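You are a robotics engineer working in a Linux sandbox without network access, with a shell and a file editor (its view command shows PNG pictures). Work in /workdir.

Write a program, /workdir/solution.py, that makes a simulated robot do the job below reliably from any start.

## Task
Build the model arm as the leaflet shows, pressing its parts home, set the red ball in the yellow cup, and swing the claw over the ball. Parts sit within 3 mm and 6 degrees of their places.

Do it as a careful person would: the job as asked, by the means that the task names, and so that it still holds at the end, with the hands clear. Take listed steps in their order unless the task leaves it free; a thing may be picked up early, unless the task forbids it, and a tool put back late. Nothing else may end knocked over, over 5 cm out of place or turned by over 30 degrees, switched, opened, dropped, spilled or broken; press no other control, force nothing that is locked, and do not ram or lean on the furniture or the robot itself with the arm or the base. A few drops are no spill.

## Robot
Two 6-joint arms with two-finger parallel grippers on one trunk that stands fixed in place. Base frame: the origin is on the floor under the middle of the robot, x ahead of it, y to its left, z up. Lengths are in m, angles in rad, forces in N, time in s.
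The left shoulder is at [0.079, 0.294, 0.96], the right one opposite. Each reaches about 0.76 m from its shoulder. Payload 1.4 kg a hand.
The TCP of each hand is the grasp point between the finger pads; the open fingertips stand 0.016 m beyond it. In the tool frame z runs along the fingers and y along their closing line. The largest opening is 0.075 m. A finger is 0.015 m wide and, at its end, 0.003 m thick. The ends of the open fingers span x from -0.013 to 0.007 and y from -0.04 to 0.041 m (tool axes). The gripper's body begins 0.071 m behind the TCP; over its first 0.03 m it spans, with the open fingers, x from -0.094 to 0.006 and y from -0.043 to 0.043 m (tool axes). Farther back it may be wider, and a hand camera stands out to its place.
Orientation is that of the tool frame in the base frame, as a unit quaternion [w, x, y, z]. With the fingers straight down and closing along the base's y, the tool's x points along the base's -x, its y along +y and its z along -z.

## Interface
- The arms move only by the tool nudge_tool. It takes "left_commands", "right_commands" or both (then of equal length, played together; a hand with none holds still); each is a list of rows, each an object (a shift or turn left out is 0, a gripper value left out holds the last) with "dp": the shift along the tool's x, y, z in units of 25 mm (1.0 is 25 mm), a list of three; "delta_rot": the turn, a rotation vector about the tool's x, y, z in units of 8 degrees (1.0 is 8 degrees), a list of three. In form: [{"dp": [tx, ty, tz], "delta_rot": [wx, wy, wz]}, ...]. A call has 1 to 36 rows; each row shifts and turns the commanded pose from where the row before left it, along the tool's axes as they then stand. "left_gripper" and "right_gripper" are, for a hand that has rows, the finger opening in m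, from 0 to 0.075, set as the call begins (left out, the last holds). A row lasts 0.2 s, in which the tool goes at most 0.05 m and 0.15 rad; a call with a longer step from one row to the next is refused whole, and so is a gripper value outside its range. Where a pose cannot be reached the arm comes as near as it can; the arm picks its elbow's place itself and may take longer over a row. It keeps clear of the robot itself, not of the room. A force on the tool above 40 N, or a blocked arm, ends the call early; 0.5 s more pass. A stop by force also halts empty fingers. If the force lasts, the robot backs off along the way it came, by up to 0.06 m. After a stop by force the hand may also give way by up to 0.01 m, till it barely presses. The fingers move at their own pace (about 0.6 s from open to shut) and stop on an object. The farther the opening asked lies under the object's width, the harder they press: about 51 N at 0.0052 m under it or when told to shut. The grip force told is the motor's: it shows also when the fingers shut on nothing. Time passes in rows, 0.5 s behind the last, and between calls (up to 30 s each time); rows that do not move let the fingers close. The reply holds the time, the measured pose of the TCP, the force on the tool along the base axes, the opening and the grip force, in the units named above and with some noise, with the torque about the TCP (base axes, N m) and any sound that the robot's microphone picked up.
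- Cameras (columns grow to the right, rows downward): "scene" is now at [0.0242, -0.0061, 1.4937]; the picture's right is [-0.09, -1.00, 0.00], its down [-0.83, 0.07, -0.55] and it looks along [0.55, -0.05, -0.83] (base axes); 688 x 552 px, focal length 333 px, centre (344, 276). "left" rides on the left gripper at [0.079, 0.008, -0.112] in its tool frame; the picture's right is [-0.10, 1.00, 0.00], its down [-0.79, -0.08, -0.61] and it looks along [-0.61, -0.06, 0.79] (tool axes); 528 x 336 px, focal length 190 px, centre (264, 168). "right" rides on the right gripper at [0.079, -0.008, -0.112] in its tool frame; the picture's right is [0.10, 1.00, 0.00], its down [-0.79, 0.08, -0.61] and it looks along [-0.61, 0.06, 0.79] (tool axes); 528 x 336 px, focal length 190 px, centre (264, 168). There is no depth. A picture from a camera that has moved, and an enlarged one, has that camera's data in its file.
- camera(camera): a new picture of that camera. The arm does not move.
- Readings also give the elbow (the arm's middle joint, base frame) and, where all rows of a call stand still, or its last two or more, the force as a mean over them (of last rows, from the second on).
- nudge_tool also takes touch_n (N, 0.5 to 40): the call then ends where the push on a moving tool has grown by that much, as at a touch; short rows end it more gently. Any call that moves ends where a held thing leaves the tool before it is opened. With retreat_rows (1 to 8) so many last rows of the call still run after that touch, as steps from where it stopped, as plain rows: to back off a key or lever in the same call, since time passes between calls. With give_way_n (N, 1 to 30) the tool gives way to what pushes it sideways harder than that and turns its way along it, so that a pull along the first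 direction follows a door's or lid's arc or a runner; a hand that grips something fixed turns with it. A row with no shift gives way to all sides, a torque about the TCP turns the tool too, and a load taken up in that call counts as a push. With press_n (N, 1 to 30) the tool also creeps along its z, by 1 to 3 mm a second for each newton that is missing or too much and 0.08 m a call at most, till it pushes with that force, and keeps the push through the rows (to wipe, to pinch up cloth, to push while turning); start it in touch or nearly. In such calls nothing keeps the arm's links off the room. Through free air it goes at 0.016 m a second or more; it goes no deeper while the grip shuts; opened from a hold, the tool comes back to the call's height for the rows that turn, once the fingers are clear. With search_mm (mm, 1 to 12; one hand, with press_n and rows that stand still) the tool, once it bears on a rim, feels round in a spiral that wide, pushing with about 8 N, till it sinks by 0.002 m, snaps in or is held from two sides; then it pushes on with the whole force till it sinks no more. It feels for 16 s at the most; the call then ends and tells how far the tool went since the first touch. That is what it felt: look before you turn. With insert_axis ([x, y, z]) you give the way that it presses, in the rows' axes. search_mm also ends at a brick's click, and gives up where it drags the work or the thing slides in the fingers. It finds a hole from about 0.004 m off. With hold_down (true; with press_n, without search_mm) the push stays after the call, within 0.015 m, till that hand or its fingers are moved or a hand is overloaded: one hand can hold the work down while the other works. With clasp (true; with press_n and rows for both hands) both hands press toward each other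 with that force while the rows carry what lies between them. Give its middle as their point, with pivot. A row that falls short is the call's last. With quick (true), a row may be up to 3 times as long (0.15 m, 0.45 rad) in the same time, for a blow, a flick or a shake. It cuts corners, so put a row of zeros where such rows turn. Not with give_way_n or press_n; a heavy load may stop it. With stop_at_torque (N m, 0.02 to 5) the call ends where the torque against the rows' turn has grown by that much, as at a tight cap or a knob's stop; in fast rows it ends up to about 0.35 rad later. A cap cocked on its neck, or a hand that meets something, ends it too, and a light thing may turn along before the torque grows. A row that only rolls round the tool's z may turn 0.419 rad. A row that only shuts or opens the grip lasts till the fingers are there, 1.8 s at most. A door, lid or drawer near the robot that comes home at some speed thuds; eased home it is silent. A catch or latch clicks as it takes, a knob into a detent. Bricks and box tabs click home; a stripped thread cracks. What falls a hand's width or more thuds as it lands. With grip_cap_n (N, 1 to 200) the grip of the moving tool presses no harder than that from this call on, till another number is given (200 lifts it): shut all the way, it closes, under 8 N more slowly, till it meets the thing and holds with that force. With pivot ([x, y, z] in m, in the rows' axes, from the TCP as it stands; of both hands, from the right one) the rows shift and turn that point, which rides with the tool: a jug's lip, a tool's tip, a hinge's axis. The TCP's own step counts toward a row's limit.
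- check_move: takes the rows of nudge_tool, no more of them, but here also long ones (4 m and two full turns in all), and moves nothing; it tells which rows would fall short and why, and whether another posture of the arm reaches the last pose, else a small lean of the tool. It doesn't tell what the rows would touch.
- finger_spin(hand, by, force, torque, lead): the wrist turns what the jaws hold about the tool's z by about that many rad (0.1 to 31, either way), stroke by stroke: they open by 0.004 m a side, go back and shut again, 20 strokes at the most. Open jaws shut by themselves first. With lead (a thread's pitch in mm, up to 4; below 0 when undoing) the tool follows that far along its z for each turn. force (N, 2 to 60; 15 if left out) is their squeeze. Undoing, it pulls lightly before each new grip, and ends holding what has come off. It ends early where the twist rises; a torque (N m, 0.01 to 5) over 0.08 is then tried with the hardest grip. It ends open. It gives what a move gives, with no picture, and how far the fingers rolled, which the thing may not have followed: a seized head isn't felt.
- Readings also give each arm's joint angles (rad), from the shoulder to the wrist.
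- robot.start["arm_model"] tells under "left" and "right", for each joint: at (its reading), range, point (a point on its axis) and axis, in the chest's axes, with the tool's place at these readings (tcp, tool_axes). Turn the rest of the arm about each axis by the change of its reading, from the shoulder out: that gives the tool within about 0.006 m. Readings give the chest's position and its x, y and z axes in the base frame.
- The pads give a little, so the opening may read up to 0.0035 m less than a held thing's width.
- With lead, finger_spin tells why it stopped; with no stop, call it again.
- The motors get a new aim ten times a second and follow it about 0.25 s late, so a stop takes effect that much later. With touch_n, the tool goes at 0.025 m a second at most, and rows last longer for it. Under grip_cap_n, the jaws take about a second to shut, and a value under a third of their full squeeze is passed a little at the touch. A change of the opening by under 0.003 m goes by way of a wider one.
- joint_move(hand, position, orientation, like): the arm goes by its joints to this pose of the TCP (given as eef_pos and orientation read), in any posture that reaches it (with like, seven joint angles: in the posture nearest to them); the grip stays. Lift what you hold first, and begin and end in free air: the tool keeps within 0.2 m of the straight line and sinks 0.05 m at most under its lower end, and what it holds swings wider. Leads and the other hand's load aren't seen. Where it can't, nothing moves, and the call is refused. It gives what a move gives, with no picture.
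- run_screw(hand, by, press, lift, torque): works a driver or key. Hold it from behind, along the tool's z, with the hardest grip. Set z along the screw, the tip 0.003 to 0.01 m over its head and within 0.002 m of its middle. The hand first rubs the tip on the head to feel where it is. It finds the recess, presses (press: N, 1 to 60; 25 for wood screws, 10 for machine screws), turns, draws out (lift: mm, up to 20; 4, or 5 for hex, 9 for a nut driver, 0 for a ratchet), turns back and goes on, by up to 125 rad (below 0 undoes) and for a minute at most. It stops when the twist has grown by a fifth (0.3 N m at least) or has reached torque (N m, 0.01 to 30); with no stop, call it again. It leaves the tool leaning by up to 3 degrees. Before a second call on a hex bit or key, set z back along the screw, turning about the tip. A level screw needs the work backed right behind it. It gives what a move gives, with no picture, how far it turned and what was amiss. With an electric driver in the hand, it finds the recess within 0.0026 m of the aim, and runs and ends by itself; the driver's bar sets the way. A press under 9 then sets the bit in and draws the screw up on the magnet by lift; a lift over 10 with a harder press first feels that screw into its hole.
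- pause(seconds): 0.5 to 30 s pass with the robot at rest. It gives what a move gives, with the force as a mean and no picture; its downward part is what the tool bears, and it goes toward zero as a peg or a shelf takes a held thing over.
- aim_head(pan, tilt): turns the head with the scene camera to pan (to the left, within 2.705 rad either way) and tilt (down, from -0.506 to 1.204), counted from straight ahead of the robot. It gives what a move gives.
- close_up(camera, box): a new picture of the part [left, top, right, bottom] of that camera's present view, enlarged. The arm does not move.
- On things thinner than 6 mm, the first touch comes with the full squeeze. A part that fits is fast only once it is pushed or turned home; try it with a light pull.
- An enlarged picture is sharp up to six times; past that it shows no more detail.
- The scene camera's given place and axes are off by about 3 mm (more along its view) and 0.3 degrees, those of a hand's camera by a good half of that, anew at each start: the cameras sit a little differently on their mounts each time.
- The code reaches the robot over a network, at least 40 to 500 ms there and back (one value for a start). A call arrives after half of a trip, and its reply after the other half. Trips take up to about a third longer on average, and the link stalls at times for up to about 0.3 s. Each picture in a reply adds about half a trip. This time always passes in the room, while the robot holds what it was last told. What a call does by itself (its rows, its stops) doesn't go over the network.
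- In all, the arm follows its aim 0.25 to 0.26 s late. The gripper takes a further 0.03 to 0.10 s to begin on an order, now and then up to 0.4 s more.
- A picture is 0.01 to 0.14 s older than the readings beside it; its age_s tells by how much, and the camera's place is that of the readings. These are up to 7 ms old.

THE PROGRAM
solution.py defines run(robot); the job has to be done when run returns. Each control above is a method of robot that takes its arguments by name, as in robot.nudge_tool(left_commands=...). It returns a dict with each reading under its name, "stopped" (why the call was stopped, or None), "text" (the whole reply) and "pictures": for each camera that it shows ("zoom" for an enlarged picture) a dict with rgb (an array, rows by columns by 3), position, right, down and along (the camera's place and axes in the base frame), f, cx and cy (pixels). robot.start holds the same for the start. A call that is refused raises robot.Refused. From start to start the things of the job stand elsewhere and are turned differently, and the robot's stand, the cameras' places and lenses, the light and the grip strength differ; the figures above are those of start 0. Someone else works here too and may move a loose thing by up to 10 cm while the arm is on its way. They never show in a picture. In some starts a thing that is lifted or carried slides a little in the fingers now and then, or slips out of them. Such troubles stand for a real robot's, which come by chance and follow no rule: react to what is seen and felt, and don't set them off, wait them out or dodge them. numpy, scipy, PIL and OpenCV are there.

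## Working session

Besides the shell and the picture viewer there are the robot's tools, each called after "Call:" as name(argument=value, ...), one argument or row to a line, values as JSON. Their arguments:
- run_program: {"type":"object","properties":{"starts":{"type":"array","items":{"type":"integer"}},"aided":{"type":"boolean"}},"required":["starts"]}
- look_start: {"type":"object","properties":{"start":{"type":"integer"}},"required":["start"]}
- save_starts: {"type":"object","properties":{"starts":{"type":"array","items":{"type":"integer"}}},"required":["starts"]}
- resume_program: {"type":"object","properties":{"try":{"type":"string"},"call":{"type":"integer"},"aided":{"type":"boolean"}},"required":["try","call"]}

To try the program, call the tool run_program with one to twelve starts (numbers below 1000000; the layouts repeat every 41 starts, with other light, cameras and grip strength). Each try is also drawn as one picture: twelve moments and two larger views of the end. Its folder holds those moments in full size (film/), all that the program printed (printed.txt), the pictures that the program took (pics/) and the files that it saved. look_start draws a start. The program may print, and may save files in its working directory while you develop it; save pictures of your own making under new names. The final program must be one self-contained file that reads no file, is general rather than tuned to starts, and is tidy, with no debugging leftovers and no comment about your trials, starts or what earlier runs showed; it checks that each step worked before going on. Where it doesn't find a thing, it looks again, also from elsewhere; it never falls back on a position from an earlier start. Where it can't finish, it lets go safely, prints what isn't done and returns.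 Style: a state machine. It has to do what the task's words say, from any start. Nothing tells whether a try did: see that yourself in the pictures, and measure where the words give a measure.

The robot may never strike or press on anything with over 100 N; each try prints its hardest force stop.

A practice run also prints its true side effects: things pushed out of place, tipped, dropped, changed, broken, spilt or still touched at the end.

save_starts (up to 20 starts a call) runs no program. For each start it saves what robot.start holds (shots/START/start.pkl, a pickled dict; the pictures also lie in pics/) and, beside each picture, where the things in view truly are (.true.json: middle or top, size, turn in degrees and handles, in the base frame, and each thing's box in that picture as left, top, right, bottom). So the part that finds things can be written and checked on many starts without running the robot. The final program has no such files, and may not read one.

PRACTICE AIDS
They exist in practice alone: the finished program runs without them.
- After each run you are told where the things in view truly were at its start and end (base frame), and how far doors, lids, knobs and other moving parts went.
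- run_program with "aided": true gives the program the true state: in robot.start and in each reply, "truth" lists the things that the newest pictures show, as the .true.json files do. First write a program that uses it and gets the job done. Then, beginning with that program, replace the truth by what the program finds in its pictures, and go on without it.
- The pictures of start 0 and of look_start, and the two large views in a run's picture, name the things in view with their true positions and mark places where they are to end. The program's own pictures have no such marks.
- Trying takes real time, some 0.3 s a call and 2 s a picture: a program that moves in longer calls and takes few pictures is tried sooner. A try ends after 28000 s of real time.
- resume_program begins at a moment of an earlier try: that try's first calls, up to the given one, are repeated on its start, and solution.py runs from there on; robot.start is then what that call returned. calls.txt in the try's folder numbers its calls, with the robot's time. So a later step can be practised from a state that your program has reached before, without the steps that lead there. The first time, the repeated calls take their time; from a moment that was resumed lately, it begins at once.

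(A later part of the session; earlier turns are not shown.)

Call:
run_program(
  starts=[30,31,32,33,34,35,36,37,38,39,40,27],
)

```text
start 30: the program ran to its end; ended at 1625 s after 951 calls; force stops 0; side effects: none; picture: runs/028_start30/film.png
truly, at the start (base frame, m): arm base middle [0.447, -0.215, 0.753], turned 88.0 degrees; counterweight middle [0.316, 0.096, 0.745], turned -177.0 degrees; claw jaw middle [0.372, 0.017, 0.755], turned 85.0 degrees; counterweight middle [0.615, -0.203, 0.745], turned -1.0 degrees; claw jaw middle [0.472, -0.002, 0.759], turned 67.0 degrees; red ball middle [0.441, -0.416, 0.766], turned -92.0 degrees; arm controller middle [0.475, 0.33, 0.761], turned -90.0 degrees; blue-hub motor middle [0.506, 0.242, 0.761], turned -90.0 degrees; ball cup middle [0.445, 0.155, 0.755], turned -90.0 degrees; orange-hub motor middle [0.44, 0.242, 0.766], turned -90.0 degrees; slanted strut middle [0.496, 0.089, 0.787], turned -82.0 degrees; boom middle [0.376, 0.252, 0.767], turned -90.0 degrees; green-hub motor middle [0.33, -0.072, 0.756], turned -86.0 degrees; turntable middle [0.446, -0.26, 0.766], turned to 0.0 degrees (shut 0.0, open 100.0); arm parts board middle [0.44, 0.18, 0.774], turned -90.0 degrees; arm leaflet middle [0.645, 0.068, 0.873], turned -90.0 degrees
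truly, at the end (base frame, m): arm base middle [0.411, -0.335, 0.753], turned 76.0 degrees; counterweight middle [0.329, -0.177, 0.768], turned -162.0 degrees; claw jaw middle [0.51, -0.121, 0.799], turned -150.0 degrees; counterweight middle [0.336, -0.188, 0.768], turned -150.0 degrees; claw jaw middle [0.497, -0.131, 0.763], turned 40.0 degrees; red ball middle [0.439, -0.224, 0.797], turned -141.0 degrees; arm controller middle [0.382, -0.451, 0.772], turned 76.0 degrees; blue-hub motor middle [0.466, -0.32, 0.772], turned 75.0 degrees; ball cup middle [0.439, -0.224, 0.766], turned -134.0 degrees; orange-hub motor middle [0.417, -0.276, 0.771], turned 31.0 degrees; slanted strut middle [0.397, -0.226, 0.77], turned 31.0 degrees; boom middle [0.419, -0.149, 0.771], turned 31.0 degrees; green-hub motor middle [0.396, -0.151, 0.77], turned 31.0 degrees; main keyboard first control key middle [0.319, -0.555, 0.757], slid to -0.0 (shut 0.0, open 0.004); main keyboard first system key middle [0.326, -0.578, 0.757], slid to -0.0 (shut 0.0, open 0.004); main keyboard first alt key middle [0.334, -0.6, 0.757], slid to -0.0 (shut 0.0, open 0.004)
truly, parts that move: turntable turns from 0 (shut) to 100 (open) degrees: 0 at the start, 0 to 100 on the way, 58.8 at the end; main keyboard grave key slides from 0 (shut) to 4 (open) mm: -0 at the start, -0 to -0 on the way, -0 at the end; main keyboard escape key slides from 0 (shut) to 4 (open) mm: -0 at the start, -0 to -0 on the way, -0 at the end; main keyboard first system key slides from 0 (shut) to 4 (open) mm: -0 at the start, -0 to -0 on the way, -0 at the end; main keyboard first alt key slides from 0 (shut) to 4 (open) mm: -0 at the start, -0 to -0 on the way, -0 at the end; main keyboard first control key slides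 from 0 (shut) to 4 (open) mm: -0 at the start, -0 to -0 on the way, -0 at the end; spare mouse second button slides from 0 (shut) to 1 (open) mm: -0 at the start, -0 to -0 on the way, -0 at the end; spare mouse wheel turns from 0 (shut) to 360 (open) degrees: -0 at the start, -0 to -0 on the way, -0 at the end
The cup is in place.
The blue motor is in place.
The controller is in place.
The orange motor is in place.
The strut is in place.
Trouble: the strut does not show where it was.
The boom is in place.
The lower counterweight is in place.
The upper counterweight is in place.
The green motor is in place.
Trouble: the jaw does not show in the right hand.
Trouble: the jaw does not show as it was seen.
The left jaw is in place.
The right jaw is in place.
The ball is in place.
Trouble: the right arm was stopped: out of reach.
Trouble: the right arm was stopped: out of reach.
Trouble: the right hand stays 23 mm short of the ball.
Trouble: the right hand stays 34 mm short of the ball.
Trouble: the right hand stays 29 mm short of the ball.
Trouble: the ball does not show as it was seen.
The ball is in place.
Trouble: there is no way to swing the claw.
Trouble: there is no way to swing the claw.
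Trouble: there is no way to swing the claw.
Trouble: there is no way to swing the claw.
Trouble: there is no way to swing the claw.
Trouble: there is no way to swing the claw.
Trouble: there is no way to swing the claw.
Trouble: there is no way to swing the claw.
Trouble: there is no way to swing the claw.
Not done: swinging the claw.
calls 951, time 1586, cpu 422

start 31: the program ran to its end; ended at 903 s after 501 calls; force stops 0; side effects: none; picture: runs/028_start31/film.png
truly, at the start (base frame, m): arm base middle [0.435, -0.15, 0.753], turned -90.0 degrees; counterweight middle [0.43, 0.127, 0.75], turned -19.0 degrees; claw jaw middle [0.487, 0.038, 0.753], turned 27.0 degrees; counterweight middle [0.32, 0.089, 0.745], turned -5.0 degrees; claw jaw middle [0.391, 0.079, 0.756], turned -4.0 degrees; red ball middle [0.436, -0.353, 0.766], turned -82.0 degrees; arm controller middle [0.475, 0.38, 0.761], turned -90.0 degrees; blue-hub motor middle [0.506, 0.292, 0.761], turned -90.0 degrees; ball cup middle [0.445, 0.205, 0.755], turned -90.0 degrees; orange-hub motor middle [0.44, 0.292, 0.766], turned -90.0 degrees; slanted strut middle [0.508, 0.197, 0.787], turned -90.0 degrees; boom middle [0.376, 0.302, 0.767], turned -90.0 degrees; green-hub motor middle [0.372, 0.137, 0.761], turned -90.0 degrees; arm parts board middle [0.44, 0.23, 0.774], turned -90.0 degrees; turntable middle [0.435, -0.105, 0.766], turned to 0.0 degrees (shut 0.0, open 100.0); arm leaflet middle [0.645, 0.118, 0.873], turned -90.0 degrees
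truly, at the end (base frame, m): arm base middle [0.435, -0.15, 0.753], turned -90.0 degrees; counterweight middle [0.434, -0.08, 0.908], turned -32.0 degrees; claw jaw middle [0.41, -0.266, 0.873], turned 91.0 degrees; counterweight middle [0.433, -0.08, 0.897], turned -37.0 degrees; claw jaw middle [0.461, -0.265, 0.873], turned -89.0 degrees; red ball middle [0.435, -0.265, 0.797], turned -61.0 degrees; arm controller middle [0.435, -0.031, 0.772], turned -90.0 degrees; blue-hub motor middle [0.385, -0.178, 0.772], turned -91.0 degrees; ball cup middle [0.435, -0.265, 0.766], turned -122.0 degrees; orange-hub motor middle [0.435, -0.105, 0.789], turned -91.0 degrees; slanted strut middle [0.435, -0.114, 0.843], turned -92.0 degrees; boom middle [0.435, -0.171, 0.897], turned -89.0 degrees; green-hub motor middle [0.435, -0.15, 0.907], turned -89.0 degrees; main keyboard space key middle [0.369, -0.581, 0.757], slid to -0.0 (shut 0.0, open 0.004); main keyboard first alt key middle [0.35, -0.515, 0.757], slid to -0.0 (shut 0.0, open 0.004); main keyboard first system key middle [0.343, -0.492, 0.757], slid to -0.0 (shut 0.0, open 0.004)
truly, parts that move: turntable turns from 0 (shut) to 100 (open) degrees: 0 at the start, 0 to 56.2 on the way, 56.2 at the end; main keyboard first shift key slides from 0 (shut) to 4 (open) mm: -0 at the start, -0 to -0 on the way, -0 at the end; main keyboard caps lock key slides from 0 (shut) to 4 (open) mm: -0 at the start, -0 to -0 on the way, -0 at the end; main keyboard letter q key slides from 0 (shut) to 4 (open) mm: -0 at the start, -0 to -0 on the way, -0 at the end; main keyboard space key slides from 0 (shut) to 4 (open) mm: -0 at the start, -0 to -0 on the way, -0 at the end; main keyboard first alt key slides from 0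 (shut) to 4 (open) mm: -0 at the start, -0 to -0 on the way, -0 at the end; main keyboard first system key slides from 0 (shut) to 4 (open) mm: -0 at the start, -0 to -0 on the way, -0 at the end; main keyboard escape key slides from 0 (shut) to 4 (open) mm: -0 at the start, -0 to -0 on the way, -0 at the end
The cup is in place.
The blue motor is in place.
The controller is in place.
The orange motor is in place.
The strut is in place.
The boom is in place.
The lower counterweight is in place.
The upper counterweight is in place.
The green motor is in place.
The left jaw is in place.
The right jaw is in place.
The ball is in place.
The model is built, and the claw stands 0.2 degrees off the cup.
calls 501, time 899, cpu 167

start 32: the program ran to its end; ended at 1176 s after 560 calls; force stops 0; side effects: none; picture: runs/028_start32/film.png
truly, at the start (base frame, m): arm base middle [0.469, -0.245, 0.753], turned -85.0 degrees; counterweight middle [0.365, -0.004, 0.745], turned -145.0 degrees; claw jaw middle [0.553, 0.011, 0.756], turned -108.0 degrees; counterweight middle [0.437, -0.04, 0.75], turned -159.0 degrees; claw jaw middle [0.626, -0.273, 0.751], turned 164.0 degrees; red ball middle [0.623, -0.443, 0.766], turned -63.0 degrees; arm controller middle [0.525, 0.28, 0.761], turned -90.0 degrees; blue-hub motor middle [0.556, 0.192, 0.761], turned -90.0 degrees; ball cup middle [0.495, 0.105, 0.755], turned -90.0 degrees; orange-hub motor middle [0.49, 0.192, 0.766], turned -90.0 degrees; slanted strut middle [0.558, 0.097, 0.787], turned -90.0 degrees; boom middle [0.426, 0.202, 0.767], turned -90.0 degrees; green-hub motor middle [0.422, 0.037, 0.761], turned -90.0 degrees; arm parts board middle [0.49, 0.13, 0.774], turned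 -90.0 degrees; turntable middle [0.466, -0.2, 0.766], turned to 0.0 degrees (shut 0.0, open 100.0); arm leaflet middle [0.695, 0.018, 0.873], turned -90.0 degrees
truly, at the end (base frame, m): arm base middle [0.469, -0.245, 0.753], turned -85.0 degrees; counterweight middle [0.464, -0.176, 0.908], turned 148.0 degrees; claw jaw middle [0.503, -0.358, 0.873], turned -86.0 degrees; counterweight middle [0.464, -0.176, 0.897], turned 98.0 degrees; claw jaw middle [0.452, -0.362, 0.873], turned 94.0 degrees; red ball middle [0.478, -0.36, 0.797], turned -68.0 degrees; arm controller middle [0.46, -0.127, 0.772], turned -86.0 degrees; blue-hub motor middle [0.421, -0.277, 0.772], turned -85.0 degrees; ball cup middle [0.478, -0.36, 0.766], turned -114.0 degrees; orange-hub motor middle [0.466, -0.2, 0.789], turned -85.0 degrees; slanted strut middle [0.466, -0.209, 0.843], turned -85.0 degrees; boom middle [0.471, -0.266, 0.897], turned -86.0 degrees; green-hub motor middle [0.469, -0.245, 0.907], turned -85.0 degrees; main keyboard first control key middle [0.387, -0.569, 0.757], slid to -0.0 (shut 0.0, open 0.004); main keyboard first system key middle [0.393, -0.592, 0.757], slid to -0.0 (shut 0.0, open 0.004); main keyboard first alt key middle [0.4, -0.615, 0.757], slid to -0.0 (shut 0.0, open 0.004)
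truly, parts that move: turntable turns from 0 (shut) to 100 (open) degrees: 0 at the start, 0 to 56.6 on the way, 55.1 at the end; main keyboard first control key slides from 0 (shut) to 4 (open) mm: -0 at the start, -0 to -0 on the way, -0 at the end; main keyboard first system key slides from 0 (shut) to 4 (open) mm: -0 at the start, -0 to -0 on the way, -0 at the end; main keyboard first alt key slides from 0 (shut) to 4 (open) mm: -0 at the start, -0 to -0 on the way, -0 at the end; main keyboard escape key slides from 0 (shut) to 4 (open) mm: -0 at the start, -0 to -0 on the way, -0 at the end; main keyboard grave key slides from 0 (shut) to 4 (open) mm: -0 at the start, -0 to -0 on the way, -0 at the end; spare mouse second button slides from 0 (shut) to 1 (open) mm: -0 at the start, -0 to -0 on the way, -0 at the end; spare mouse wheel turns from 0 (shut) to 360 (open) degrees: -0 at the start, -0 to -0 on the way, -0 at the end
The cup is in place.
The blue motor is in place.
The controller is in place.
The orange motor is in place.
The strut is in place.
The boom is in place.
The lower counterweight is in place.
The upper counterweight is in place.
The green motor is in place.
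The left jaw is in place.
The right jaw is in place.
The ball is in place.
The model is built, and the claw stands 0.5 degrees off the cup.
calls 560, time 1169, cpu 193

start 33: the program ran to its end; ended at 1002 s after 582 calls; force stops 0; side effects: none; picture: runs/028_start33/film.png
truly, at the start (base frame, m): arm base middle [0.485, -0.25, 0.753], turned -90.0 degrees; counterweight middle [0.537, 0.027, 0.75], turned -136.0 degrees; claw jaw middle [0.632, -0.25, 0.751], turned -111.0 degrees; counterweight middle [0.354, 0.037, 0.745], turned 137.0 degrees; claw jaw middle [0.5, -0.022, 0.779], turned 90.0 degrees; red ball middle [0.509, -0.455, 0.766], turned -86.0 degrees; arm controller middle [0.525, 0.28, 0.761], turned -90.0 degrees; blue-hub motor middle [0.556, 0.192, 0.761], turned -90.0 degrees; ball cup middle [0.523, 0.097, 0.755], turned 68.0 degrees; orange-hub motor middle [0.49, 0.192, 0.766], turned -90.0 degrees; slanted strut middle [0.373, -0.106, 0.782], turned -80.0 degrees; boom middle [0.426, 0.202, 0.767], turned -90.0 degrees; green-hub motor middle [0.422, 0.037, 0.761], turned -90.0 degrees; turntable middle [0.485, -0.205, 0.766], turned to 0.0 degrees (shut 0.0, open 100.0); arm parts board middle [0.49, 0.13, 0.774], turned -90.0 degrees
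truly, at the end (base frame, m): arm base middle [0.485, -0.25, 0.753], turned -90.0 degrees; counterweight middle [0.485, -0.181, 0.908], turned 175.0 degrees; claw jaw middle [0.508, -0.366, 0.873], turned -91.0 degrees; counterweight middle [0.485, -0.18, 0.897], turned 66.0 degrees; claw jaw middle [0.457, -0.365, 0.873], turned 89.0 degrees; red ball middle [0.484, -0.365, 0.797], turned -58.0 degrees; arm controller middle [0.485, -0.131, 0.772], turned -89.0 degrees; blue-hub motor middle [0.435, -0.278, 0.772], turned -90.0 degrees; ball cup middle [0.484, -0.365, 0.766], turned 36.0 degrees; orange-hub motor middle [0.485, -0.205, 0.789], turned -90.0 degrees; slanted strut middle [0.485, -0.214, 0.843], turned -90.0 degrees; boom middle [0.484, -0.271, 0.897], turned -91.0 degrees; green-hub motor middle [0.484, -0.25, 0.907], turned -90.0 degrees; main keyboard first control key middle [0.387, -0.569, 0.757], slid to -0.0 (shut 0.0, open 0.004); main keyboard first system key middle [0.393, -0.592, 0.757], slid to -0.0 (shut 0.0, open 0.004); main keyboard first alt key middle [0.4, -0.615, 0.757], slid to -0.0 (shut 0.0, open 0.004)
truly, parts that move: turntable turns from 0 (shut) to 100 (open) degrees: 0 at the start, 0 to 54.7 on the way, 54.7 at the end; main keyboard first control key slides from 0 (shut) to 4 (open) mm: -0 at the start, -0 to -0 on the way, -0 at the end; main keyboard first system key slides from 0 (shut) to 4 (open) mm: -0 at the start, -0 to -0 on the way, -0 at the end; main keyboard first alt key slides from 0 (shut) to 4 (open) mm: -0 at the start, -0 to -0 on the way, -0 at the end; main keyboard escape key slides from 0 (shut) to 4 (open) mm: -0 at the start, -0 to -0 on the way, -0 at the end; main keyboard grave key slides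 from 0 (shut) to 4 (open) mm: -0 at the start, -0 to -0 on the way, -0 at the end; spare mouse second button slides from 0 (shut) to 1 (open) mm: -0 at the start, -0 to -0 on the way, -0 at the end; spare mouse wheel turns from 0 (shut) to 360 (open) degrees: -0 at the start, -0 to -0 on the way, -0 at the end
The cup is in place.
The blue motor is in place.
The controller is in place.
The orange motor is in place.
The strut is in place.
The boom is in place.
The lower counterweight is in place.
The upper counterweight is in place.
The green motor is in place.
The left jaw is in place.
The right jaw is in place.
The ball is in place.
The model is built, and the claw stands 0.8 degrees off the cup.
calls 582, time 999, cpu 139

start 34: the program ran to its end; ended at 1319 s after 686 calls; force stops 0; side effects: none; picture: runs/028_start34/film.png
truly, at the start (base frame, m): arm base middle [0.379, -0.153, 0.753], turned -90.0 degrees; counterweight middle [0.269, 0.34, 0.745], turned 97.0 degrees; claw jaw middle [0.523, -0.15, 0.751], turned -56.0 degrees; counterweight middle [0.324, 0.063, 0.75], turned -90.0 degrees; claw jaw middle [0.453, 0.137, 0.756], turned 89.0 degrees; red ball middle [0.376, -0.361, 0.766], turned -94.0 degrees; arm controller middle [0.425, 0.38, 0.761], turned -90.0 degrees; blue-hub motor middle [0.456, 0.292, 0.761], turned -90.0 degrees; ball cup middle [0.533, 0.372, 0.75], turned 15.0 degrees; orange-hub motor middle [0.39, 0.292, 0.766], turned -90.0 degrees; slanted strut middle [0.458, 0.197, 0.787], turned -90.0 degrees; boom middle [0.326, 0.302, 0.767], turned -90.0 degrees; green-hub motor middle [0.322, 0.137, 0.761], turned -90.0 degrees; turntable middle [0.38, -0.108, 0.766], turned to 0.0 degrees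 (shut 0.0, open 100.0); arm parts board middle [0.39, 0.23, 0.774], turned -90.0 degrees; link lead second plug middle [0.56, 0.364, 0.744], turned 163.0 degrees
truly, at the end (base frame, m): arm base middle [0.38, -0.153, 0.753], turned -90.0 degrees; counterweight middle [0.378, -0.083, 0.908], turned 106.0 degrees; claw jaw middle [0.353, -0.268, 0.873], turned 90.0 degrees; counterweight middle [0.378, -0.083, 0.897], turned -177.0 degrees; claw jaw middle [0.404, -0.268, 0.873], turned -90.0 degrees; red ball middle [0.379, -0.268, 0.797], turned -90.0 degrees; arm controller middle [0.38, -0.034, 0.772], turned -90.0 degrees; blue-hub motor middle [0.329, -0.181, 0.772], turned -91.0 degrees; ball cup middle [0.379, -0.268, 0.766], turned 163.0 degrees; orange-hub motor middle [0.38, -0.108, 0.789], turned -93.0 degrees; slanted strut middle [0.379, -0.117, 0.843], turned -93.0 degrees; boom middle [0.378, -0.174, 0.897], turned -90.0 degrees; green-hub motor middle [0.378, -0.153, 0.907], turned -90.0 degrees; main keyboard space key middle [0.319, -0.581, 0.757], slid to -0.0 (shut 0.0, open 0.004); main keyboard first alt key middle [0.3, -0.515, 0.757], slid to -0.0 (shut 0.0, open 0.004); main keyboard letter v key middle [0.332, -0.558, 0.757], slid to -0.0 (shut 0.0, open 0.004)
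truly, parts that move: turntable turns from 0 (shut) to 100 (open) degrees: 0 at the start, 0 to 57.6 on the way, 57.6 at the end; main keyboard tab key slides from 0 (shut) to 4 (open) mm: -0 at the start, -0 to -0 on the way, -0 at the end; main keyboard back arrow key slides from 0 (shut) to 4 (open) mm: -0 at the start, -0 to -0 on the way, -0 at the end; main keyboard space key slides from 0 (shut) to 4 (open) mm: -0 at the start, -0 to -0 on the way, -0 at the end; main keyboard first alt key slides from 0 (shut) to 4 (open) mm: -0 at the start, -0 to -0 on the way, -0 at the end; main keyboard letter b key slides from 0 (shut) to 4 (open) mm: -0 at the start, -0 to -0 on the way, -0 at the end; main keyboard letter v key slides from 0 (shut) to 4 (open) mm: -0 at the start, -0 to -0 on the way, -0 at the end; main keyboard escape key slides from 0 (shut) to 4 (open) mm: -0 at the start, -0 to -0 on the way, -0 at the end
The cup is in place.
The blue motor is in place.
The controller is in place.
The orange motor is in place.
The strut is in place.
The boom is in place.
The lower counterweight is in place.
The upper counterweight is in place.
The green motor is in place.
The left jaw is in place.
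The right jaw is in place.
The ball is in place.
The model is built, and the claw stands 0.5 degrees off the cup.
calls 686, time 1314, cpu 227

start 35: the program ran to its end; ended at 367 s after 250 calls; force stops 0; side effects: none; picture: runs/028_start35/film.png
truly, at the start (base frame, m): arm base middle [0.465, -0.309, 0.753], turned 178.0 degrees; counterweight middle [0.44, 0.039, 0.75], turned -90.0 degrees; claw jaw middle [0.555, 0.263, 0.754], turned 171.0 degrees; counterweight middle [0.332, -0.138, 0.745], turned 17.0 degrees; claw jaw middle [0.45, -0.022, 0.779], turned 90.0 degrees; red ball middle [0.417, -0.453, 0.766], turned -100.0 degrees; arm controller middle [0.475, 0.28, 0.761], turned -90.0 degrees; blue-hub motor middle [0.506, 0.192, 0.761], turned -90.0 degrees; ball cup middle [0.4, -0.17, 0.75], turned -139.0 degrees; orange-hub motor middle [0.316, 0.053, 0.761], turned 91.0 degrees; slanted strut middle [0.508, 0.097, 0.787], turned -90.0 degrees; boom middle [0.376, 0.202, 0.767], turned -90.0 degrees; green-hub motor middle [0.451, 0.119, 0.761], turned 120.0 degrees; turntable middle [0.51, -0.311, 0.766], turned to 0.0 degrees (shut 0.0, open 100.0); arm parts board middle [0.44, 0.13, 0.774], turned -90.0 degrees; arm leaflet middle [0.645, 0.018, 0.873], turned -90.0 degrees
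truly, at the end (base frame, m): arm base middle [0.465, -0.309, 0.753], turned 178.0 degrees; counterweight middle [0.44, 0.039, 0.75], turned -90.0 degrees; claw jaw middle [0.555, 0.263, 0.754], turned 171.0 degrees; counterweight middle [0.332, -0.138, 0.745], turned 17.0 degrees; claw jaw middle [0.45, -0.022, 0.779], turned 90.0 degrees; red ball middle [0.417, -0.453, 0.766], turned -100.0 degrees; arm controller middle [0.475, 0.28, 0.761], turned -90.0 degrees; blue-hub motor middle [0.439, -0.258, 0.772], turned 178.0 degrees; ball cup middle [0.35, -0.304, 0.766], turned -161.0 degrees; orange-hub motor middle [0.316, 0.053, 0.761], turned 91.0 degrees; slanted strut middle [0.508, 0.097, 0.787], turned -90.0 degrees; boom middle [0.376, 0.202, 0.767], turned -90.0 degrees; green-hub motor middle [0.451, 0.119, 0.761], turned 120.0 degrees; main keyboard first control key middle [0.337, -0.569, 0.757], slid to -0.0 (shut 0.0, open 0.004); main keyboard first system key middle [0.343, -0.592, 0.757], slid to -0.0 (shut 0.0, open 0.004); main keyboard first alt key middle [0.35, -0.615, 0.757], slid to -0.0 (shut 0.0, open 0.004)
truly, parts that move: turntable turns from 0 (shut) to 100 (open) degrees: 0 at the start, 0 to 0 on the way, 0 at the end; main keyboard first control key slides from 0 (shut) to 4 (open) mm: -0 at the start, -0 to -0 on the way, -0 at the end; main keyboard first system key slides from 0 (shut) to 4 (open) mm: -0 at the start, -0 to -0 on the way, -0 at the end; main keyboard first shift key slides from 0 (shut) to 4 (open) mm: -0 at the start, -0 to -0 on the way, -0 at the end; main keyboard first alt key slides from 0 (shut) to 4 (open) mm: -0 at the start, -0 to -0 on the way, -0 at the end; main keyboard grave key slides from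 0 (shut) to 4 (open) mm: -0 at the start, -0 to -0 on the way, -0 at the end; main keyboard escape key slides from 0 (shut) to 4 (open) mm: -0 at the start, -0 to -0 on the way, -0 at the end; spare mouse second button slides from 0 (shut) to 1 (open) mm: -0 at the start, -0 to -0 on the way, -0 at the end
The cup is in place.
The blue motor is in place.
Trouble: there is no way to bring the controller to its place.
Trouble: there is no way to bring the controller to its place.
Trouble: there is no way to bring the controller to its place.
Trouble: there is no way to bring the controller to its place.
Trouble: there is no way to bring the controller to its place.
Trouble: there is no way to bring the controller to its place.
Trouble: there is no way to bring the controller to its place.
Trouble: there is no way to bring the controller to its place.
Trouble: there is no way to bring the controller to its place.
Not done: controller, orange motor, strut, boom, lower counterweight, upper counterweight, green motor, left jaw, right jaw, ball, swinging the claw.
calls 250, time 366, cpu 124

start 36: the program ran to its end; ended at 1325 s after 760 calls; force stops 0; side effects: none; picture: runs/028_start36/film.png
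truly, at the start (base frame, m): arm base middle [0.485, -0.15, 0.753], turned -90.0 degrees; counterweight middle [0.366, -0.042, 0.745], turned 86.0 degrees; claw jaw middle [0.479, 0.114, 0.756], turned -7.0 degrees; counterweight middle [0.374, 0.048, 0.745], turned -44.0 degrees; claw jaw middle [0.623, -0.241, 0.751], turned -148.0 degrees; red ball middle [0.434, -0.36, 0.766], turned -102.0 degrees; arm controller middle [0.525, 0.38, 0.761], turned -90.0 degrees; blue-hub motor middle [0.556, 0.292, 0.761], turned -90.0 degrees; ball cup middle [0.495, 0.205, 0.755], turned -90.0 degrees; orange-hub motor middle [0.49, 0.292, 0.766], turned -90.0 degrees; slanted strut middle [0.45, 0.061, 0.787], turned 180.0 degrees; boom middle [0.426, 0.302, 0.767], turned -90.0 degrees; green-hub motor middle [0.376, 0.128, 0.756], turned -90.0 degrees; arm parts board middle [0.49, 0.23, 0.774], turned -90.0 degrees; turntable middle [0.485, -0.105, 0.766], turned to 0.0 degrees (shut 0.0, open 100.0); arm leaflet middle [0.695, 0.118, 0.873], turned -90.0 degrees
truly, at the end (base frame, m): arm base middle [0.485, -0.15, 0.753], turned -90.0 degrees; counterweight middle [0.484, -0.08, 0.897], turned 14.0 degrees; claw jaw middle [0.511, -0.265, 0.873], turned -90.0 degrees; counterweight middle [0.484, -0.08, 0.908], turned -96.0 degrees; claw jaw middle [0.459, -0.265, 0.873], turned 90.0 degrees; red ball middle [0.485, -0.265, 0.797], turned -81.0 degrees; arm controller middle [0.485, -0.031, 0.772], turned -90.0 degrees; blue-hub motor middle [0.435, -0.178, 0.772], turned -90.0 degrees; ball cup middle [0.485, -0.265, 0.766], turned 140.0 degrees; orange-hub motor middle [0.485, -0.105, 0.789], turned -92.0 degrees; slanted strut middle [0.485, -0.114, 0.843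], turned -92.0 degrees; boom middle [0.484, -0.171, 0.897], turned -90.0 degrees; green-hub motor middle [0.484, -0.15, 0.907], turned -89.0 degrees; main keyboard first alt key middle [0.4, -0.515, 0.757], slid to -0.0 (shut 0.0, open 0.004); main keyboard first system key middle [0.393, -0.492, 0.757], slid to -0.0 (shut 0.0, open 0.004); main keyboard space key middle [0.419, -0.581, 0.757], slid to -0.0 (shut 0.0, open 0.004)
truly, parts that move: turntable turns from 0 (shut) to 100 (open) degrees: 0 at the start, 0 to 56.5 on the way, 56.5 at the end; main keyboard first alt key slides from 0 (shut) to 4 (open) mm: -0 at the start, -0 to -0 on the way, -0 at the end; main keyboard first system key slides from 0 (shut) to 4 (open) mm: -0 at the start, -0 to -0 on the way, -0 at the end; main keyboard first control key slides from 0 (shut) to 4 (open) mm: -0 at the start, -0 to -0 on the way, -0 at the end; main keyboard space key slides from 0 (shut) to 4 (open) mm: -0 at the start, -0 to -0 on the way, -0 at the end; main keyboard escape key slides from 0 (shut) to 4 (open) mm: -0 at the start, -0 to -0 on the way, -0 at the end; main keyboard grave key slides from 0 (shut) to 4 (open) mm: -0 at the start, -0 to -0 on the way, -0 at the end; spare mouse second button slides from 0 (shut) to 1 (open) mm: -0 at the start, -0 to -0 on the way, -0 at the end
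The cup is in place.
The blue motor is in place.
The controller is in place.
The orange motor is in place.
The strut is in place.
Trouble: the left camera does not show things where they were seen.
The boom is in place.
The lower counterweight is in place.
The upper counterweight is in place.
The green motor is in place.
The left jaw is in place.
Trouble: there is no free way for the right arm.
Trouble: the right jaw does not go home.
The right jaw is in place.
The ball is in place.
The model is built, and the claw stands 0.4 degrees off the cup.
calls 760, time 1321, cpu 231

start 37: the program ran to its end; ended at 1059 s after 559 calls; force stops 0; side effects: none; picture: runs/028_start37/film.png
truly, at the start (base frame, m): arm base middle [0.485, -0.185, 0.753], turned -89.0 degrees; counterweight middle [0.562, 0.273, 0.75], turned 84.0 degrees; claw jaw middle [0.446, 0.069, 0.756], turned -90.0 degrees; counterweight middle [0.37, -0.034, 0.745], turned 90.0 degrees; claw jaw middle [0.557, 0.14, 0.756], turned 14.0 degrees; red ball middle [0.515, -0.406, 0.766], turned -122.0 degrees; arm controller middle [0.525, 0.33, 0.761], turned -90.0 degrees; blue-hub motor middle [0.552, 0.216, 0.761], turned -166.0 degrees; ball cup middle [0.495, 0.155, 0.755], turned -90.0 degrees; orange-hub motor middle [0.49, 0.242, 0.766], turned -90.0 degrees; slanted strut middle [0.372, 0.263, 0.782], turned 80.0 degrees; boom middle [0.426, 0.252, 0.767], turned -90.0 degrees; green-hub motor middle [0.658, -0.268, 0.756], turned -2.0 degrees; turntable middle [0.484, -0.14, 0.766], turned to 0.0 degrees (shut 0.0, open 100.0); main keyboard grave key middle [0.459, -0.496, 0.757], slid to -0.0 (shut 0.0, open 0.004); main keyboard escape key middle [0.485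, -0.489, 0.757], slid to -0.0 (shut 0.0, open 0.004)
truly, at the end (base frame, m): arm base middle [0.485, -0.185, 0.753], turned -89.0 degrees; counterweight middle [0.484, -0.115, 0.908], turned -25.0 degrees; claw jaw middle [0.511, -0.299, 0.873], turned -89.0 degrees; counterweight middle [0.483, -0.115, 0.897], turned 40.0 degrees; claw jaw middle [0.46, -0.3, 0.873], turned 91.0 degrees; red ball middle [0.487, -0.3, 0.797], turned -114.0 degrees; arm controller middle [0.482, -0.066, 0.772], turned -89.0 degrees; blue-hub motor middle [0.435, -0.214, 0.772], turned -89.0 degrees; ball cup middle [0.487, -0.3, 0.766], turned -140.0 degrees; orange-hub motor middle [0.484, -0.14, 0.789], turned -89.0 degrees; slanted strut middle [0.484, -0.148, 0.843], turned -90.0 degrees; boom middle [0.485, -0.206, 0.897], turned -89.0 degrees; green-hub motor middle [0.484, -0.185, 0.907], turned -89.0 degrees; main keyboard first system key middle [0.393, -0.542, 0.757], slid to -0.0 (shut 0.0, open 0.004); main keyboard first alt key middle [0.4, -0.565, 0.757], slid to -0.0 (shut 0.0, open 0.004); main keyboard first control key middle [0.387, -0.519, 0.757], slid to -0.0 (shut 0.0, open 0.004)
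truly, parts that move: turntable turns from 0 (shut) to 100 (open) degrees: 0 at the start, 0 to 57.7 on the way, 55.5 at the end; main keyboard grave key slides from 0 (shut) to 4 (open) mm: -0 at the start, -0 to -0 on the way, -0 at the end; main keyboard escape key slides from 0 (shut) to 4 (open) mm: -0 at the start, -0 to -0 on the way, -0 at the end; main keyboard first system key slides from 0 (shut) to 4 (open) mm: -0 at the start, -0 to -0 on the way, -0 at the end; main keyboard first control key slides from 0 (shut) to 4 (open) mm: -0 at the start, -0 to -0 on the way, -0 at the end; main keyboard first alt key slides from 0 (shut) to 4 (open) mm: -0 at the start, -0 to -0 on the way, -0 at the end; spare mouse second button slides from 0 (shut) to 1 (open) mm: -0 at the start, -0 to -0 on the way, -0 at the end; spare mouse wheel turns from 0 (shut) to 360 (open) degrees: -0 at the start, -0 to -0 on the way, -0 at the end
The cup is in place.
The blue motor is in place.
The controller is in place.
The orange motor is in place.
The strut is in place.
The boom is in place.
The lower counterweight is in place.
The upper counterweight is in place.
The green motor is in place.
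The left jaw is in place.
The right jaw is in place.
The ball is in place.
The model is built, and the claw stands 0.7 degrees off the cup.
calls 559, time 1054, cpu 133

start 38: the program ran to its end; ended at 1177 s after 645 calls; force stops 0; side effects: none; picture: runs/028_start38/film.png
truly, at the start (base frame, m): arm base middle [0.435, -0.3, 0.753], turned -90.0 degrees; counterweight middle [0.315, 0.205, 0.745], turned -42.0 degrees; claw jaw middle [0.579, -0.34, 0.751], turned -12.0 degrees; counterweight middle [0.388, -0.056, 0.75], turned -129.0 degrees; claw jaw middle [0.414, -0.126, 0.754], turned 128.0 degrees; red ball middle [0.5, -0.51, 0.766], turned -80.0 degrees; arm controller middle [0.475, 0.23, 0.761], turned -90.0 degrees; blue-hub motor middle [0.506, 0.142, 0.761], turned -90.0 degrees; ball cup middle [0.445, 0.055, 0.755], turned -90.0 degrees; orange-hub motor middle [0.44, 0.142, 0.766], turned -90.0 degrees; slanted strut middle [0.516, -0.048, 0.787], turned 80.0 degrees; boom middle [0.376, 0.152, 0.767], turned -90.0 degrees; green-hub motor middle [0.319, -0.193, 0.756], turned 99.0 degrees; turntable middle [0.435, -0.255, 0.766], turned to -0.0 degrees (shut 0.0, open 100.0); arm parts board middle [0.44, 0.08, 0.774], turned -90.0 degrees; arm leaflet middle [0.645, -0.032, 0.873], turned -90.0 degrees
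truly, at the end (base frame, m): arm base middle [0.434, -0.3, 0.753], turned -90.0 degrees; counterweight middle [0.434, -0.23, 0.908], turned -131.0 degrees; claw jaw middle [0.408, -0.415, 0.873], turned 90.0 degrees; counterweight middle [0.434, -0.23, 0.897], turned 177.0 degrees; claw jaw middle [0.46, -0.414, 0.873], turned -90.0 degrees; red ball middle [0.433, -0.415, 0.797], turned -98.0 degrees; arm controller middle [0.434, -0.181, 0.772], turned -90.0 degrees; blue-hub motor middle [0.384, -0.327, 0.772], turned -90.0 degrees; ball cup middle [0.433, -0.415, 0.766], turned -179.0 degrees; orange-hub motor middle [0.434, -0.255, 0.789], turned -89.0 degrees; slanted strut middle [0.434, -0.263, 0.843], turned -90.0 degrees; boom middle [0.434, -0.321, 0.897], turned -90.0 degrees; green-hub motor middle [0.434, -0.3, 0.907], turned -89.0 degrees; main keyboard first control key middle [0.337, -0.619, 0.757], slid to -0.0 (shut 0.0, open 0.004); main keyboard first system key middle [0.343, -0.642, 0.757], slid to -0.0 (shut 0.0, open 0.004); main keyboard first shift key middle [0.358, -0.623, 0.757], slid to -0.0 (shut 0.0, open 0.004)
truly, parts that move: turntable turns from 0 (shut) to 100 (open) degrees: -0 at the start, -0 to 54.5 on the way, 54.5 at the end; main keyboard caps lock key slides from 0 (shut) to 4 (open) mm: -0 at the start, -0 to -0 on the way, -0 at the end; main keyboard tab key slides from 0 (shut) to 4 (open) mm: -0 at the start, -0 to -0 on the way, -0 at the end; main keyboard grave key slides from 0 (shut) to 4 (open) mm: -0 at the start, -0 to -0 on the way, -0 at the end; main keyboard first control key slides from 0 (shut) to 4 (open) mm: -0 at the start, -0 to -0 on the way, -0 at the end; main keyboard first system key slides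 from 0 (shut) to 4 (open) mm: -0 at the start, -0 to -0 on the way, -0 at the end; main keyboard first shift key slides from 0 (shut) to 4 (open) mm: -0 at the start, -0 to -0 on the way, -0 at the end; main keyboard escape key slides from 0 (shut) to 4 (open) mm: -0 at the start, -0 to -0 on the way, -0 at the end
Trouble: the cup does not show as it was seen.
The cup is in place.
The blue motor is in place.
The controller is in place.
The orange motor is in place.
Trouble: the right fingers shut to 24 mm on the strut.
The strut is in place.
The boom is in place.
The lower counterweight is in place.
The upper counterweight is in place.
The green motor is in place.
The left jaw is in place.
The right jaw is in place.
The ball is in place.
The model is built, and the claw stands 0.2 degrees off the cup.
calls 645, time 1175, cpu 266

start 39: the program ran to its end; ended at 1051 s after 662 calls; force stops 0; side effects: none; picture: runs/028_start39/film.png
truly, at the start (base frame, m): arm base middle [0.546, -0.155, 0.753], turned -89.0 degrees; counterweight middle [0.418, 0.153, 0.745], turned 100.0 degrees; claw jaw middle [0.602, 0.078, 0.779], turned -90.0 degrees; counterweight middle [0.422, 0.015, 0.745], turned 27.0 degrees; claw jaw middle [0.484, 0.04, 0.755], turned 90.0 degrees; red ball middle [0.593, -0.363, 0.766], turned -79.0 degrees; arm controller middle [0.575, 0.38, 0.761], turned -90.0 degrees; blue-hub motor middle [0.606, 0.292, 0.761], turned -90.0 degrees; ball cup middle [0.537, 0.15, 0.755], turned -174.0 degrees; orange-hub motor middle [0.54, 0.292, 0.766], turned -90.0 degrees; slanted strut middle [0.607, 0.203, 0.787], turned 57.0 degrees; boom middle [0.476, 0.302, 0.767], turned -90.0 degrees; green-hub motor middle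 [0.472, 0.137, 0.761], turned -90.0 degrees; arm parts board middle [0.54, 0.23, 0.774], turned -90.0 degrees; turntable middle [0.545, -0.11, 0.766], turned to 0.0 degrees (shut 0.0, open 100.0)
truly, at the end (base frame, m): arm base middle [0.545, -0.156, 0.753], turned -89.0 degrees; counterweight middle [0.543, -0.086, 0.908], turned 49.0 degrees; claw jaw middle [0.573, -0.27, 0.873], turned -89.0 degrees; counterweight middle [0.544, -0.086, 0.897], turned -39.0 degrees; claw jaw middle [0.522, -0.271, 0.873], turned 91.0 degrees; red ball middle [0.547, -0.27, 0.797], turned -64.0 degrees; arm controller middle [0.544, -0.037, 0.772], turned -89.0 degrees; blue-hub motor middle [0.496, -0.184, 0.772], turned -89.0 degrees; ball cup middle [0.547, -0.27, 0.766], turned 157.0 degrees; orange-hub motor middle [0.545, -0.111, 0.789], turned -90.0 degrees; slanted strut middle [0.545, -0.119, 0.843], turned -90.0 degrees; boom middle [0.546, -0.177, 0.897], turned -89.0 degrees; green-hub motor middle [0.545, -0.156, 0.907], turned -88.0 degrees; main keyboard first alt key middle [0.45, -0.515, 0.757], slid to -0.0 (shut 0.0, open 0.004); main keyboard first system key middle [0.443, -0.492, 0.757], slid to -0.0 (shut 0.0, open 0.004); main keyboard first control key middle [0.437, -0.469, 0.757], slid to -0.0 (shut 0.0, open 0.004)
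truly, parts that move: turntable turns from 0 (shut) to 100 (open) degrees: 0 at the start, 0 to 58.7 on the way, 55.8 at the end; main keyboard first alt key slides from 0 (shut) to 4 (open) mm: -0 at the start, -0 to -0 on the way, -0 at the end; main keyboard first system key slides from 0 (shut) to 4 (open) mm: -0 at the start, -0 to -0 on the way, -0 at the end; main keyboard space key slides from 0 (shut) to 4 (open) mm: -0 at the start, -0 to -0 on the way, -0 at the end; main keyboard escape key slides from 0 (shut) to 4 (open) mm: -0 at the start, -0 to -0 on the way, -0 at the end; main keyboard grave key slides from 0 (shut) to 4 (open) mm: -0 at the start, -0 to -0 on the way, -0 at the end; main keyboard first control key slides from 0 (shut) to 4 (open) mm: -0 at the start, -0 to -0 on the way, -0 at the end; spare mouse second button slides from 0 (shut) to 1 (open) mm: -0 at the start, -0 to -0 on the way, -0 at the end
The cup is in place.
The blue motor is in place.
The controller is in place.
The orange motor is in place.
The strut is in place.
Trouble: the boom is held up on its way down.
The boom is in place.
The lower counterweight is in place.
The upper counterweight is in place.
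The green motor is in place.
Trouble: the left jaw is held up on its way down.
Trouble: the left jaw is held up on its way down.
The left jaw is in place.
The right jaw is in place.
The ball is in place.
The model is built, and the claw stands 0.1 degrees off the cup.
calls 662, time 1048, cpu 154

start 40: the program ran to its end; ended at 1033 s after 632 calls; force stops 0; side effects: none; picture: runs/028_start40/film.png
truly, at the start (base frame, m): arm base middle [0.445, -0.198, 0.753], turned -87.0 degrees; counterweight middle [0.322, -0.215, 0.745], turned 165.0 degrees; claw jaw middle [0.384, 0.078, 0.756], turned 72.0 degrees; counterweight middle [0.32, 0.059, 0.745], turned -166.0 degrees; claw jaw middle [0.45, 0.028, 0.779], turned 90.0 degrees; red ball middle [0.406, -0.404, 0.766], turned -97.0 degrees; arm controller middle [0.475, 0.33, 0.761], turned -90.0 degrees; blue-hub motor middle [0.506, 0.242, 0.761], turned -90.0 degrees; ball cup middle [0.445, 0.155, 0.755], turned -90.0 degrees; orange-hub motor middle [0.44, 0.242, 0.766], turned -90.0 degrees; slanted strut middle [0.508, 0.147, 0.787], turned -90.0 degrees; boom middle [0.376, 0.252, 0.767], turned -90.0 degrees; green-hub motor middle [0.321, 0.168, 0.756], turned 97.0 degrees; arm parts board middle [0.44, 0.18, 0.774], turned -90.0 degrees; turntable middle [0.442, -0.153, 0.766], turned to 0.0 degrees (shut 0.0, open 100.0); link lead second plug middle [0.61, 0.314, 0.744], turned 163.0 degrees
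truly, at the end (base frame, m): arm base middle [0.444, -0.198, 0.753], turned -87.0 degrees; counterweight middle [0.441, -0.127, 0.897], turned -123.0 degrees; claw jaw middle [0.475, -0.311, 0.873], turned -87.0 degrees; counterweight middle [0.441, -0.128, 0.908], turned 10.0 degrees; claw jaw middle [0.423, -0.314, 0.873], turned 93.0 degrees; red ball middle [0.45, -0.312, 0.797], turned -109.0 degrees; arm controller middle [0.439, -0.079, 0.772], turned -87.0 degrees; blue-hub motor middle [0.396, -0.228, 0.772], turned -88.0 degrees; ball cup middle [0.45, -0.312, 0.766], turned -138.0 degrees; orange-hub motor middle [0.442, -0.153, 0.789], turned -88.0 degrees; slanted strut middle [0.443, -0.161, 0.843], turned -88.0 degrees; boom middle [0.445, -0.219, 0.897], turned -87.0 degrees; green-hub motor middle [0.444, -0.198, 0.907], turned -87.0 degrees; main keyboard first system key middle [0.343, -0.542, 0.757], slid to -0.0 (shut 0.0, open 0.004); main keyboard first alt key middle [0.35, -0.565, 0.757], slid to -0.0 (shut 0.0, open 0.004); main keyboard first control key middle [0.337, -0.519, 0.757], slid to -0.0 (shut 0.0, open 0.004)
truly, parts that move: turntable turns from 0 (shut) to 100 (open) degrees: 0 at the start, 0 to 58.3 on the way, 56.1 at the end; main keyboard first shift key slides from 0 (shut) to 4 (open) mm: -0 at the start, -0 to -0 on the way, -0 at the end; main keyboard caps lock key slides from 0 (shut) to 4 (open) mm: -0 at the start, -0 to -0 on the way, -0 at the end; main keyboard letter q key slides from 0 (shut) to 4 (open) mm: -0 at the start, -0 to -0 on the way, -0 at the end; main keyboard first system key slides from 0 (shut) to 4 (open) mm: -0 at the start, -0 to -0 on the way, -0 at the end; main keyboard first alt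 key slides from 0 (shut) to 4 (open) mm: -0 at the start, -0 to -0 on the way, -0 at the end; main keyboard first control key slides from 0 (shut) to 4 (open) mm: -0 at the start, -0 to -0 on the way, -0 at the end; main keyboard escape key slides from 0 (shut) to 4 (open) mm: -0 at the start, -0 to -0 on the way, -0 at the end
The cup is in place.
The blue motor is in place.
The controller is in place.
The orange motor is in place.
The strut is in place.
Trouble: the boom does not go home.
The boom is in place.
The lower counterweight is in place.
The upper counterweight is in place.
The green motor is in place.
The left jaw is in place.
The right jaw is in place.
The ball is in place.
The model is built, and the claw stands 0.5 degrees off the cup.
calls 632, time 1030, cpu 130

start 27: the program ran to its end; ended at 1018 s after 551 calls; force stops 0; side effects: none; picture: runs/028_start27/film.png
truly, at the start (base frame, m): arm base middle [0.427, -0.165, 0.753], turned -86.0 degrees; counterweight middle [0.324, 0.133, 0.745], turned 38.0 degrees; claw jaw middle [0.525, 0.081, 0.757], turned -29.0 degrees; counterweight middle [0.325, 0.275, 0.745], turned -91.0 degrees; claw jaw middle [0.401, 0.05, 0.753], turned -19.0 degrees; red ball middle [0.408, -0.368, 0.766], turned -93.0 degrees; arm controller middle [0.475, 0.38, 0.761], turned -90.0 degrees; blue-hub motor middle [0.506, 0.292, 0.761], turned -90.0 degrees; ball cup middle [0.504, 0.207, 0.755], turned -92.0 degrees; orange-hub motor middle [0.44, 0.292, 0.766], turned -90.0 degrees; slanted strut middle [0.496, 0.142, 0.787], turned -12.0 degrees; boom middle [0.376, 0.302, 0.767], turned -90.0 degrees; green-hub motor middle [0.372, 0.137, 0.761], turned -90.0 degrees; turntable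 middle [0.424, -0.12, 0.766], turned to 0.0 degrees (shut 0.0, open 100.0); arm parts board middle [0.44, 0.23, 0.774], turned -90.0 degrees; arm leaflet middle [0.645, 0.118, 0.873], turned -90.0 degrees
truly, at the end (base frame, m): arm base middle [0.426, -0.165, 0.753], turned -86.0 degrees; counterweight middle [0.421, -0.096, 0.897], turned 9.0 degrees; claw jaw middle [0.408, -0.282, 0.873], turned 94.0 degrees; counterweight middle [0.422, -0.096, 0.908], turned 165.0 degrees; claw jaw middle [0.46, -0.278, 0.873], turned -86.0 degrees; red ball middle [0.434, -0.28, 0.797], turned -105.0 degrees; arm controller middle [0.419, -0.046, 0.772], turned -86.0 degrees; blue-hub motor middle [0.378, -0.196, 0.772], turned -86.0 degrees; ball cup middle [0.434, -0.28, 0.766], turned 134.0 degrees; orange-hub motor middle [0.423, -0.12, 0.789], turned -86.0 degrees; slanted strut middle [0.424, -0.129, 0.843], turned -86.0 degrees; boom middle [0.428, -0.186, 0.897], turned -86.0 degrees; green-hub motor middle [0.426, -0.165, 0.907], turned -86.0 degrees; main keyboard space key middle [0.369, -0.581, 0.757], slid to -0.0 (shut 0.0, open 0.004); main keyboard first alt key middle [0.35, -0.515, 0.757], slid to -0.0 (shut 0.0, open 0.004); main keyboard first system key middle [0.343, -0.492, 0.757], slid to -0.0 (shut 0.0, open 0.004)
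truly, parts that move: turntable turns from 0 (shut) to 100 (open) degrees: 0 at the start, 0 to 55.4 on the way, 55.4 at the end; main keyboard menu key slides from 0 (shut) to 4 (open) mm: -0 at the start, -0 to -0 on the way, -0 at the end; main keyboard second control key slides from 0 (shut) to 4 (open) mm: -0 at the start, -0 to -0 on the way, -0 at the end; main keyboard second shift key slides from 0 (shut) to 4 (open) mm: -0 at the start, -0 to -0 on the way, -0 at the end; main keyboard space key slides from 0 (shut) to 4 (open) mm: -0 at the start, -0 to -0 on the way, -0 at the end; main keyboard first alt key slides from 0 (shut) to 4 (open) mm: -0 at the start, -0 to -0 on the way, -0 at the end; main keyboard first system key slides from 0 (shut) to 4 (open) mm: -0 at the start, -0 to -0 on the way, -0 at the end; main keyboard escape key slides from 0 (shut) to 4 (open) mm: -0 at the start, -0 to -0 on the way, -0 at the end
The cup is in place.
Trouble: the blue does not show as it was seen.
The blue motor is in place.
The controller is in place.
The orange motor is in place.
The strut is in place.
The boom is in place.
The lower counterweight is in place.
The upper counterweight is in place.
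The green motor is in place.
The left jaw is in place.
The right jaw is in place.
The ball is in place.
The model is built, and the claw stands 0.1 degrees off the cup.
calls 551, time 1014, cpu 211
```

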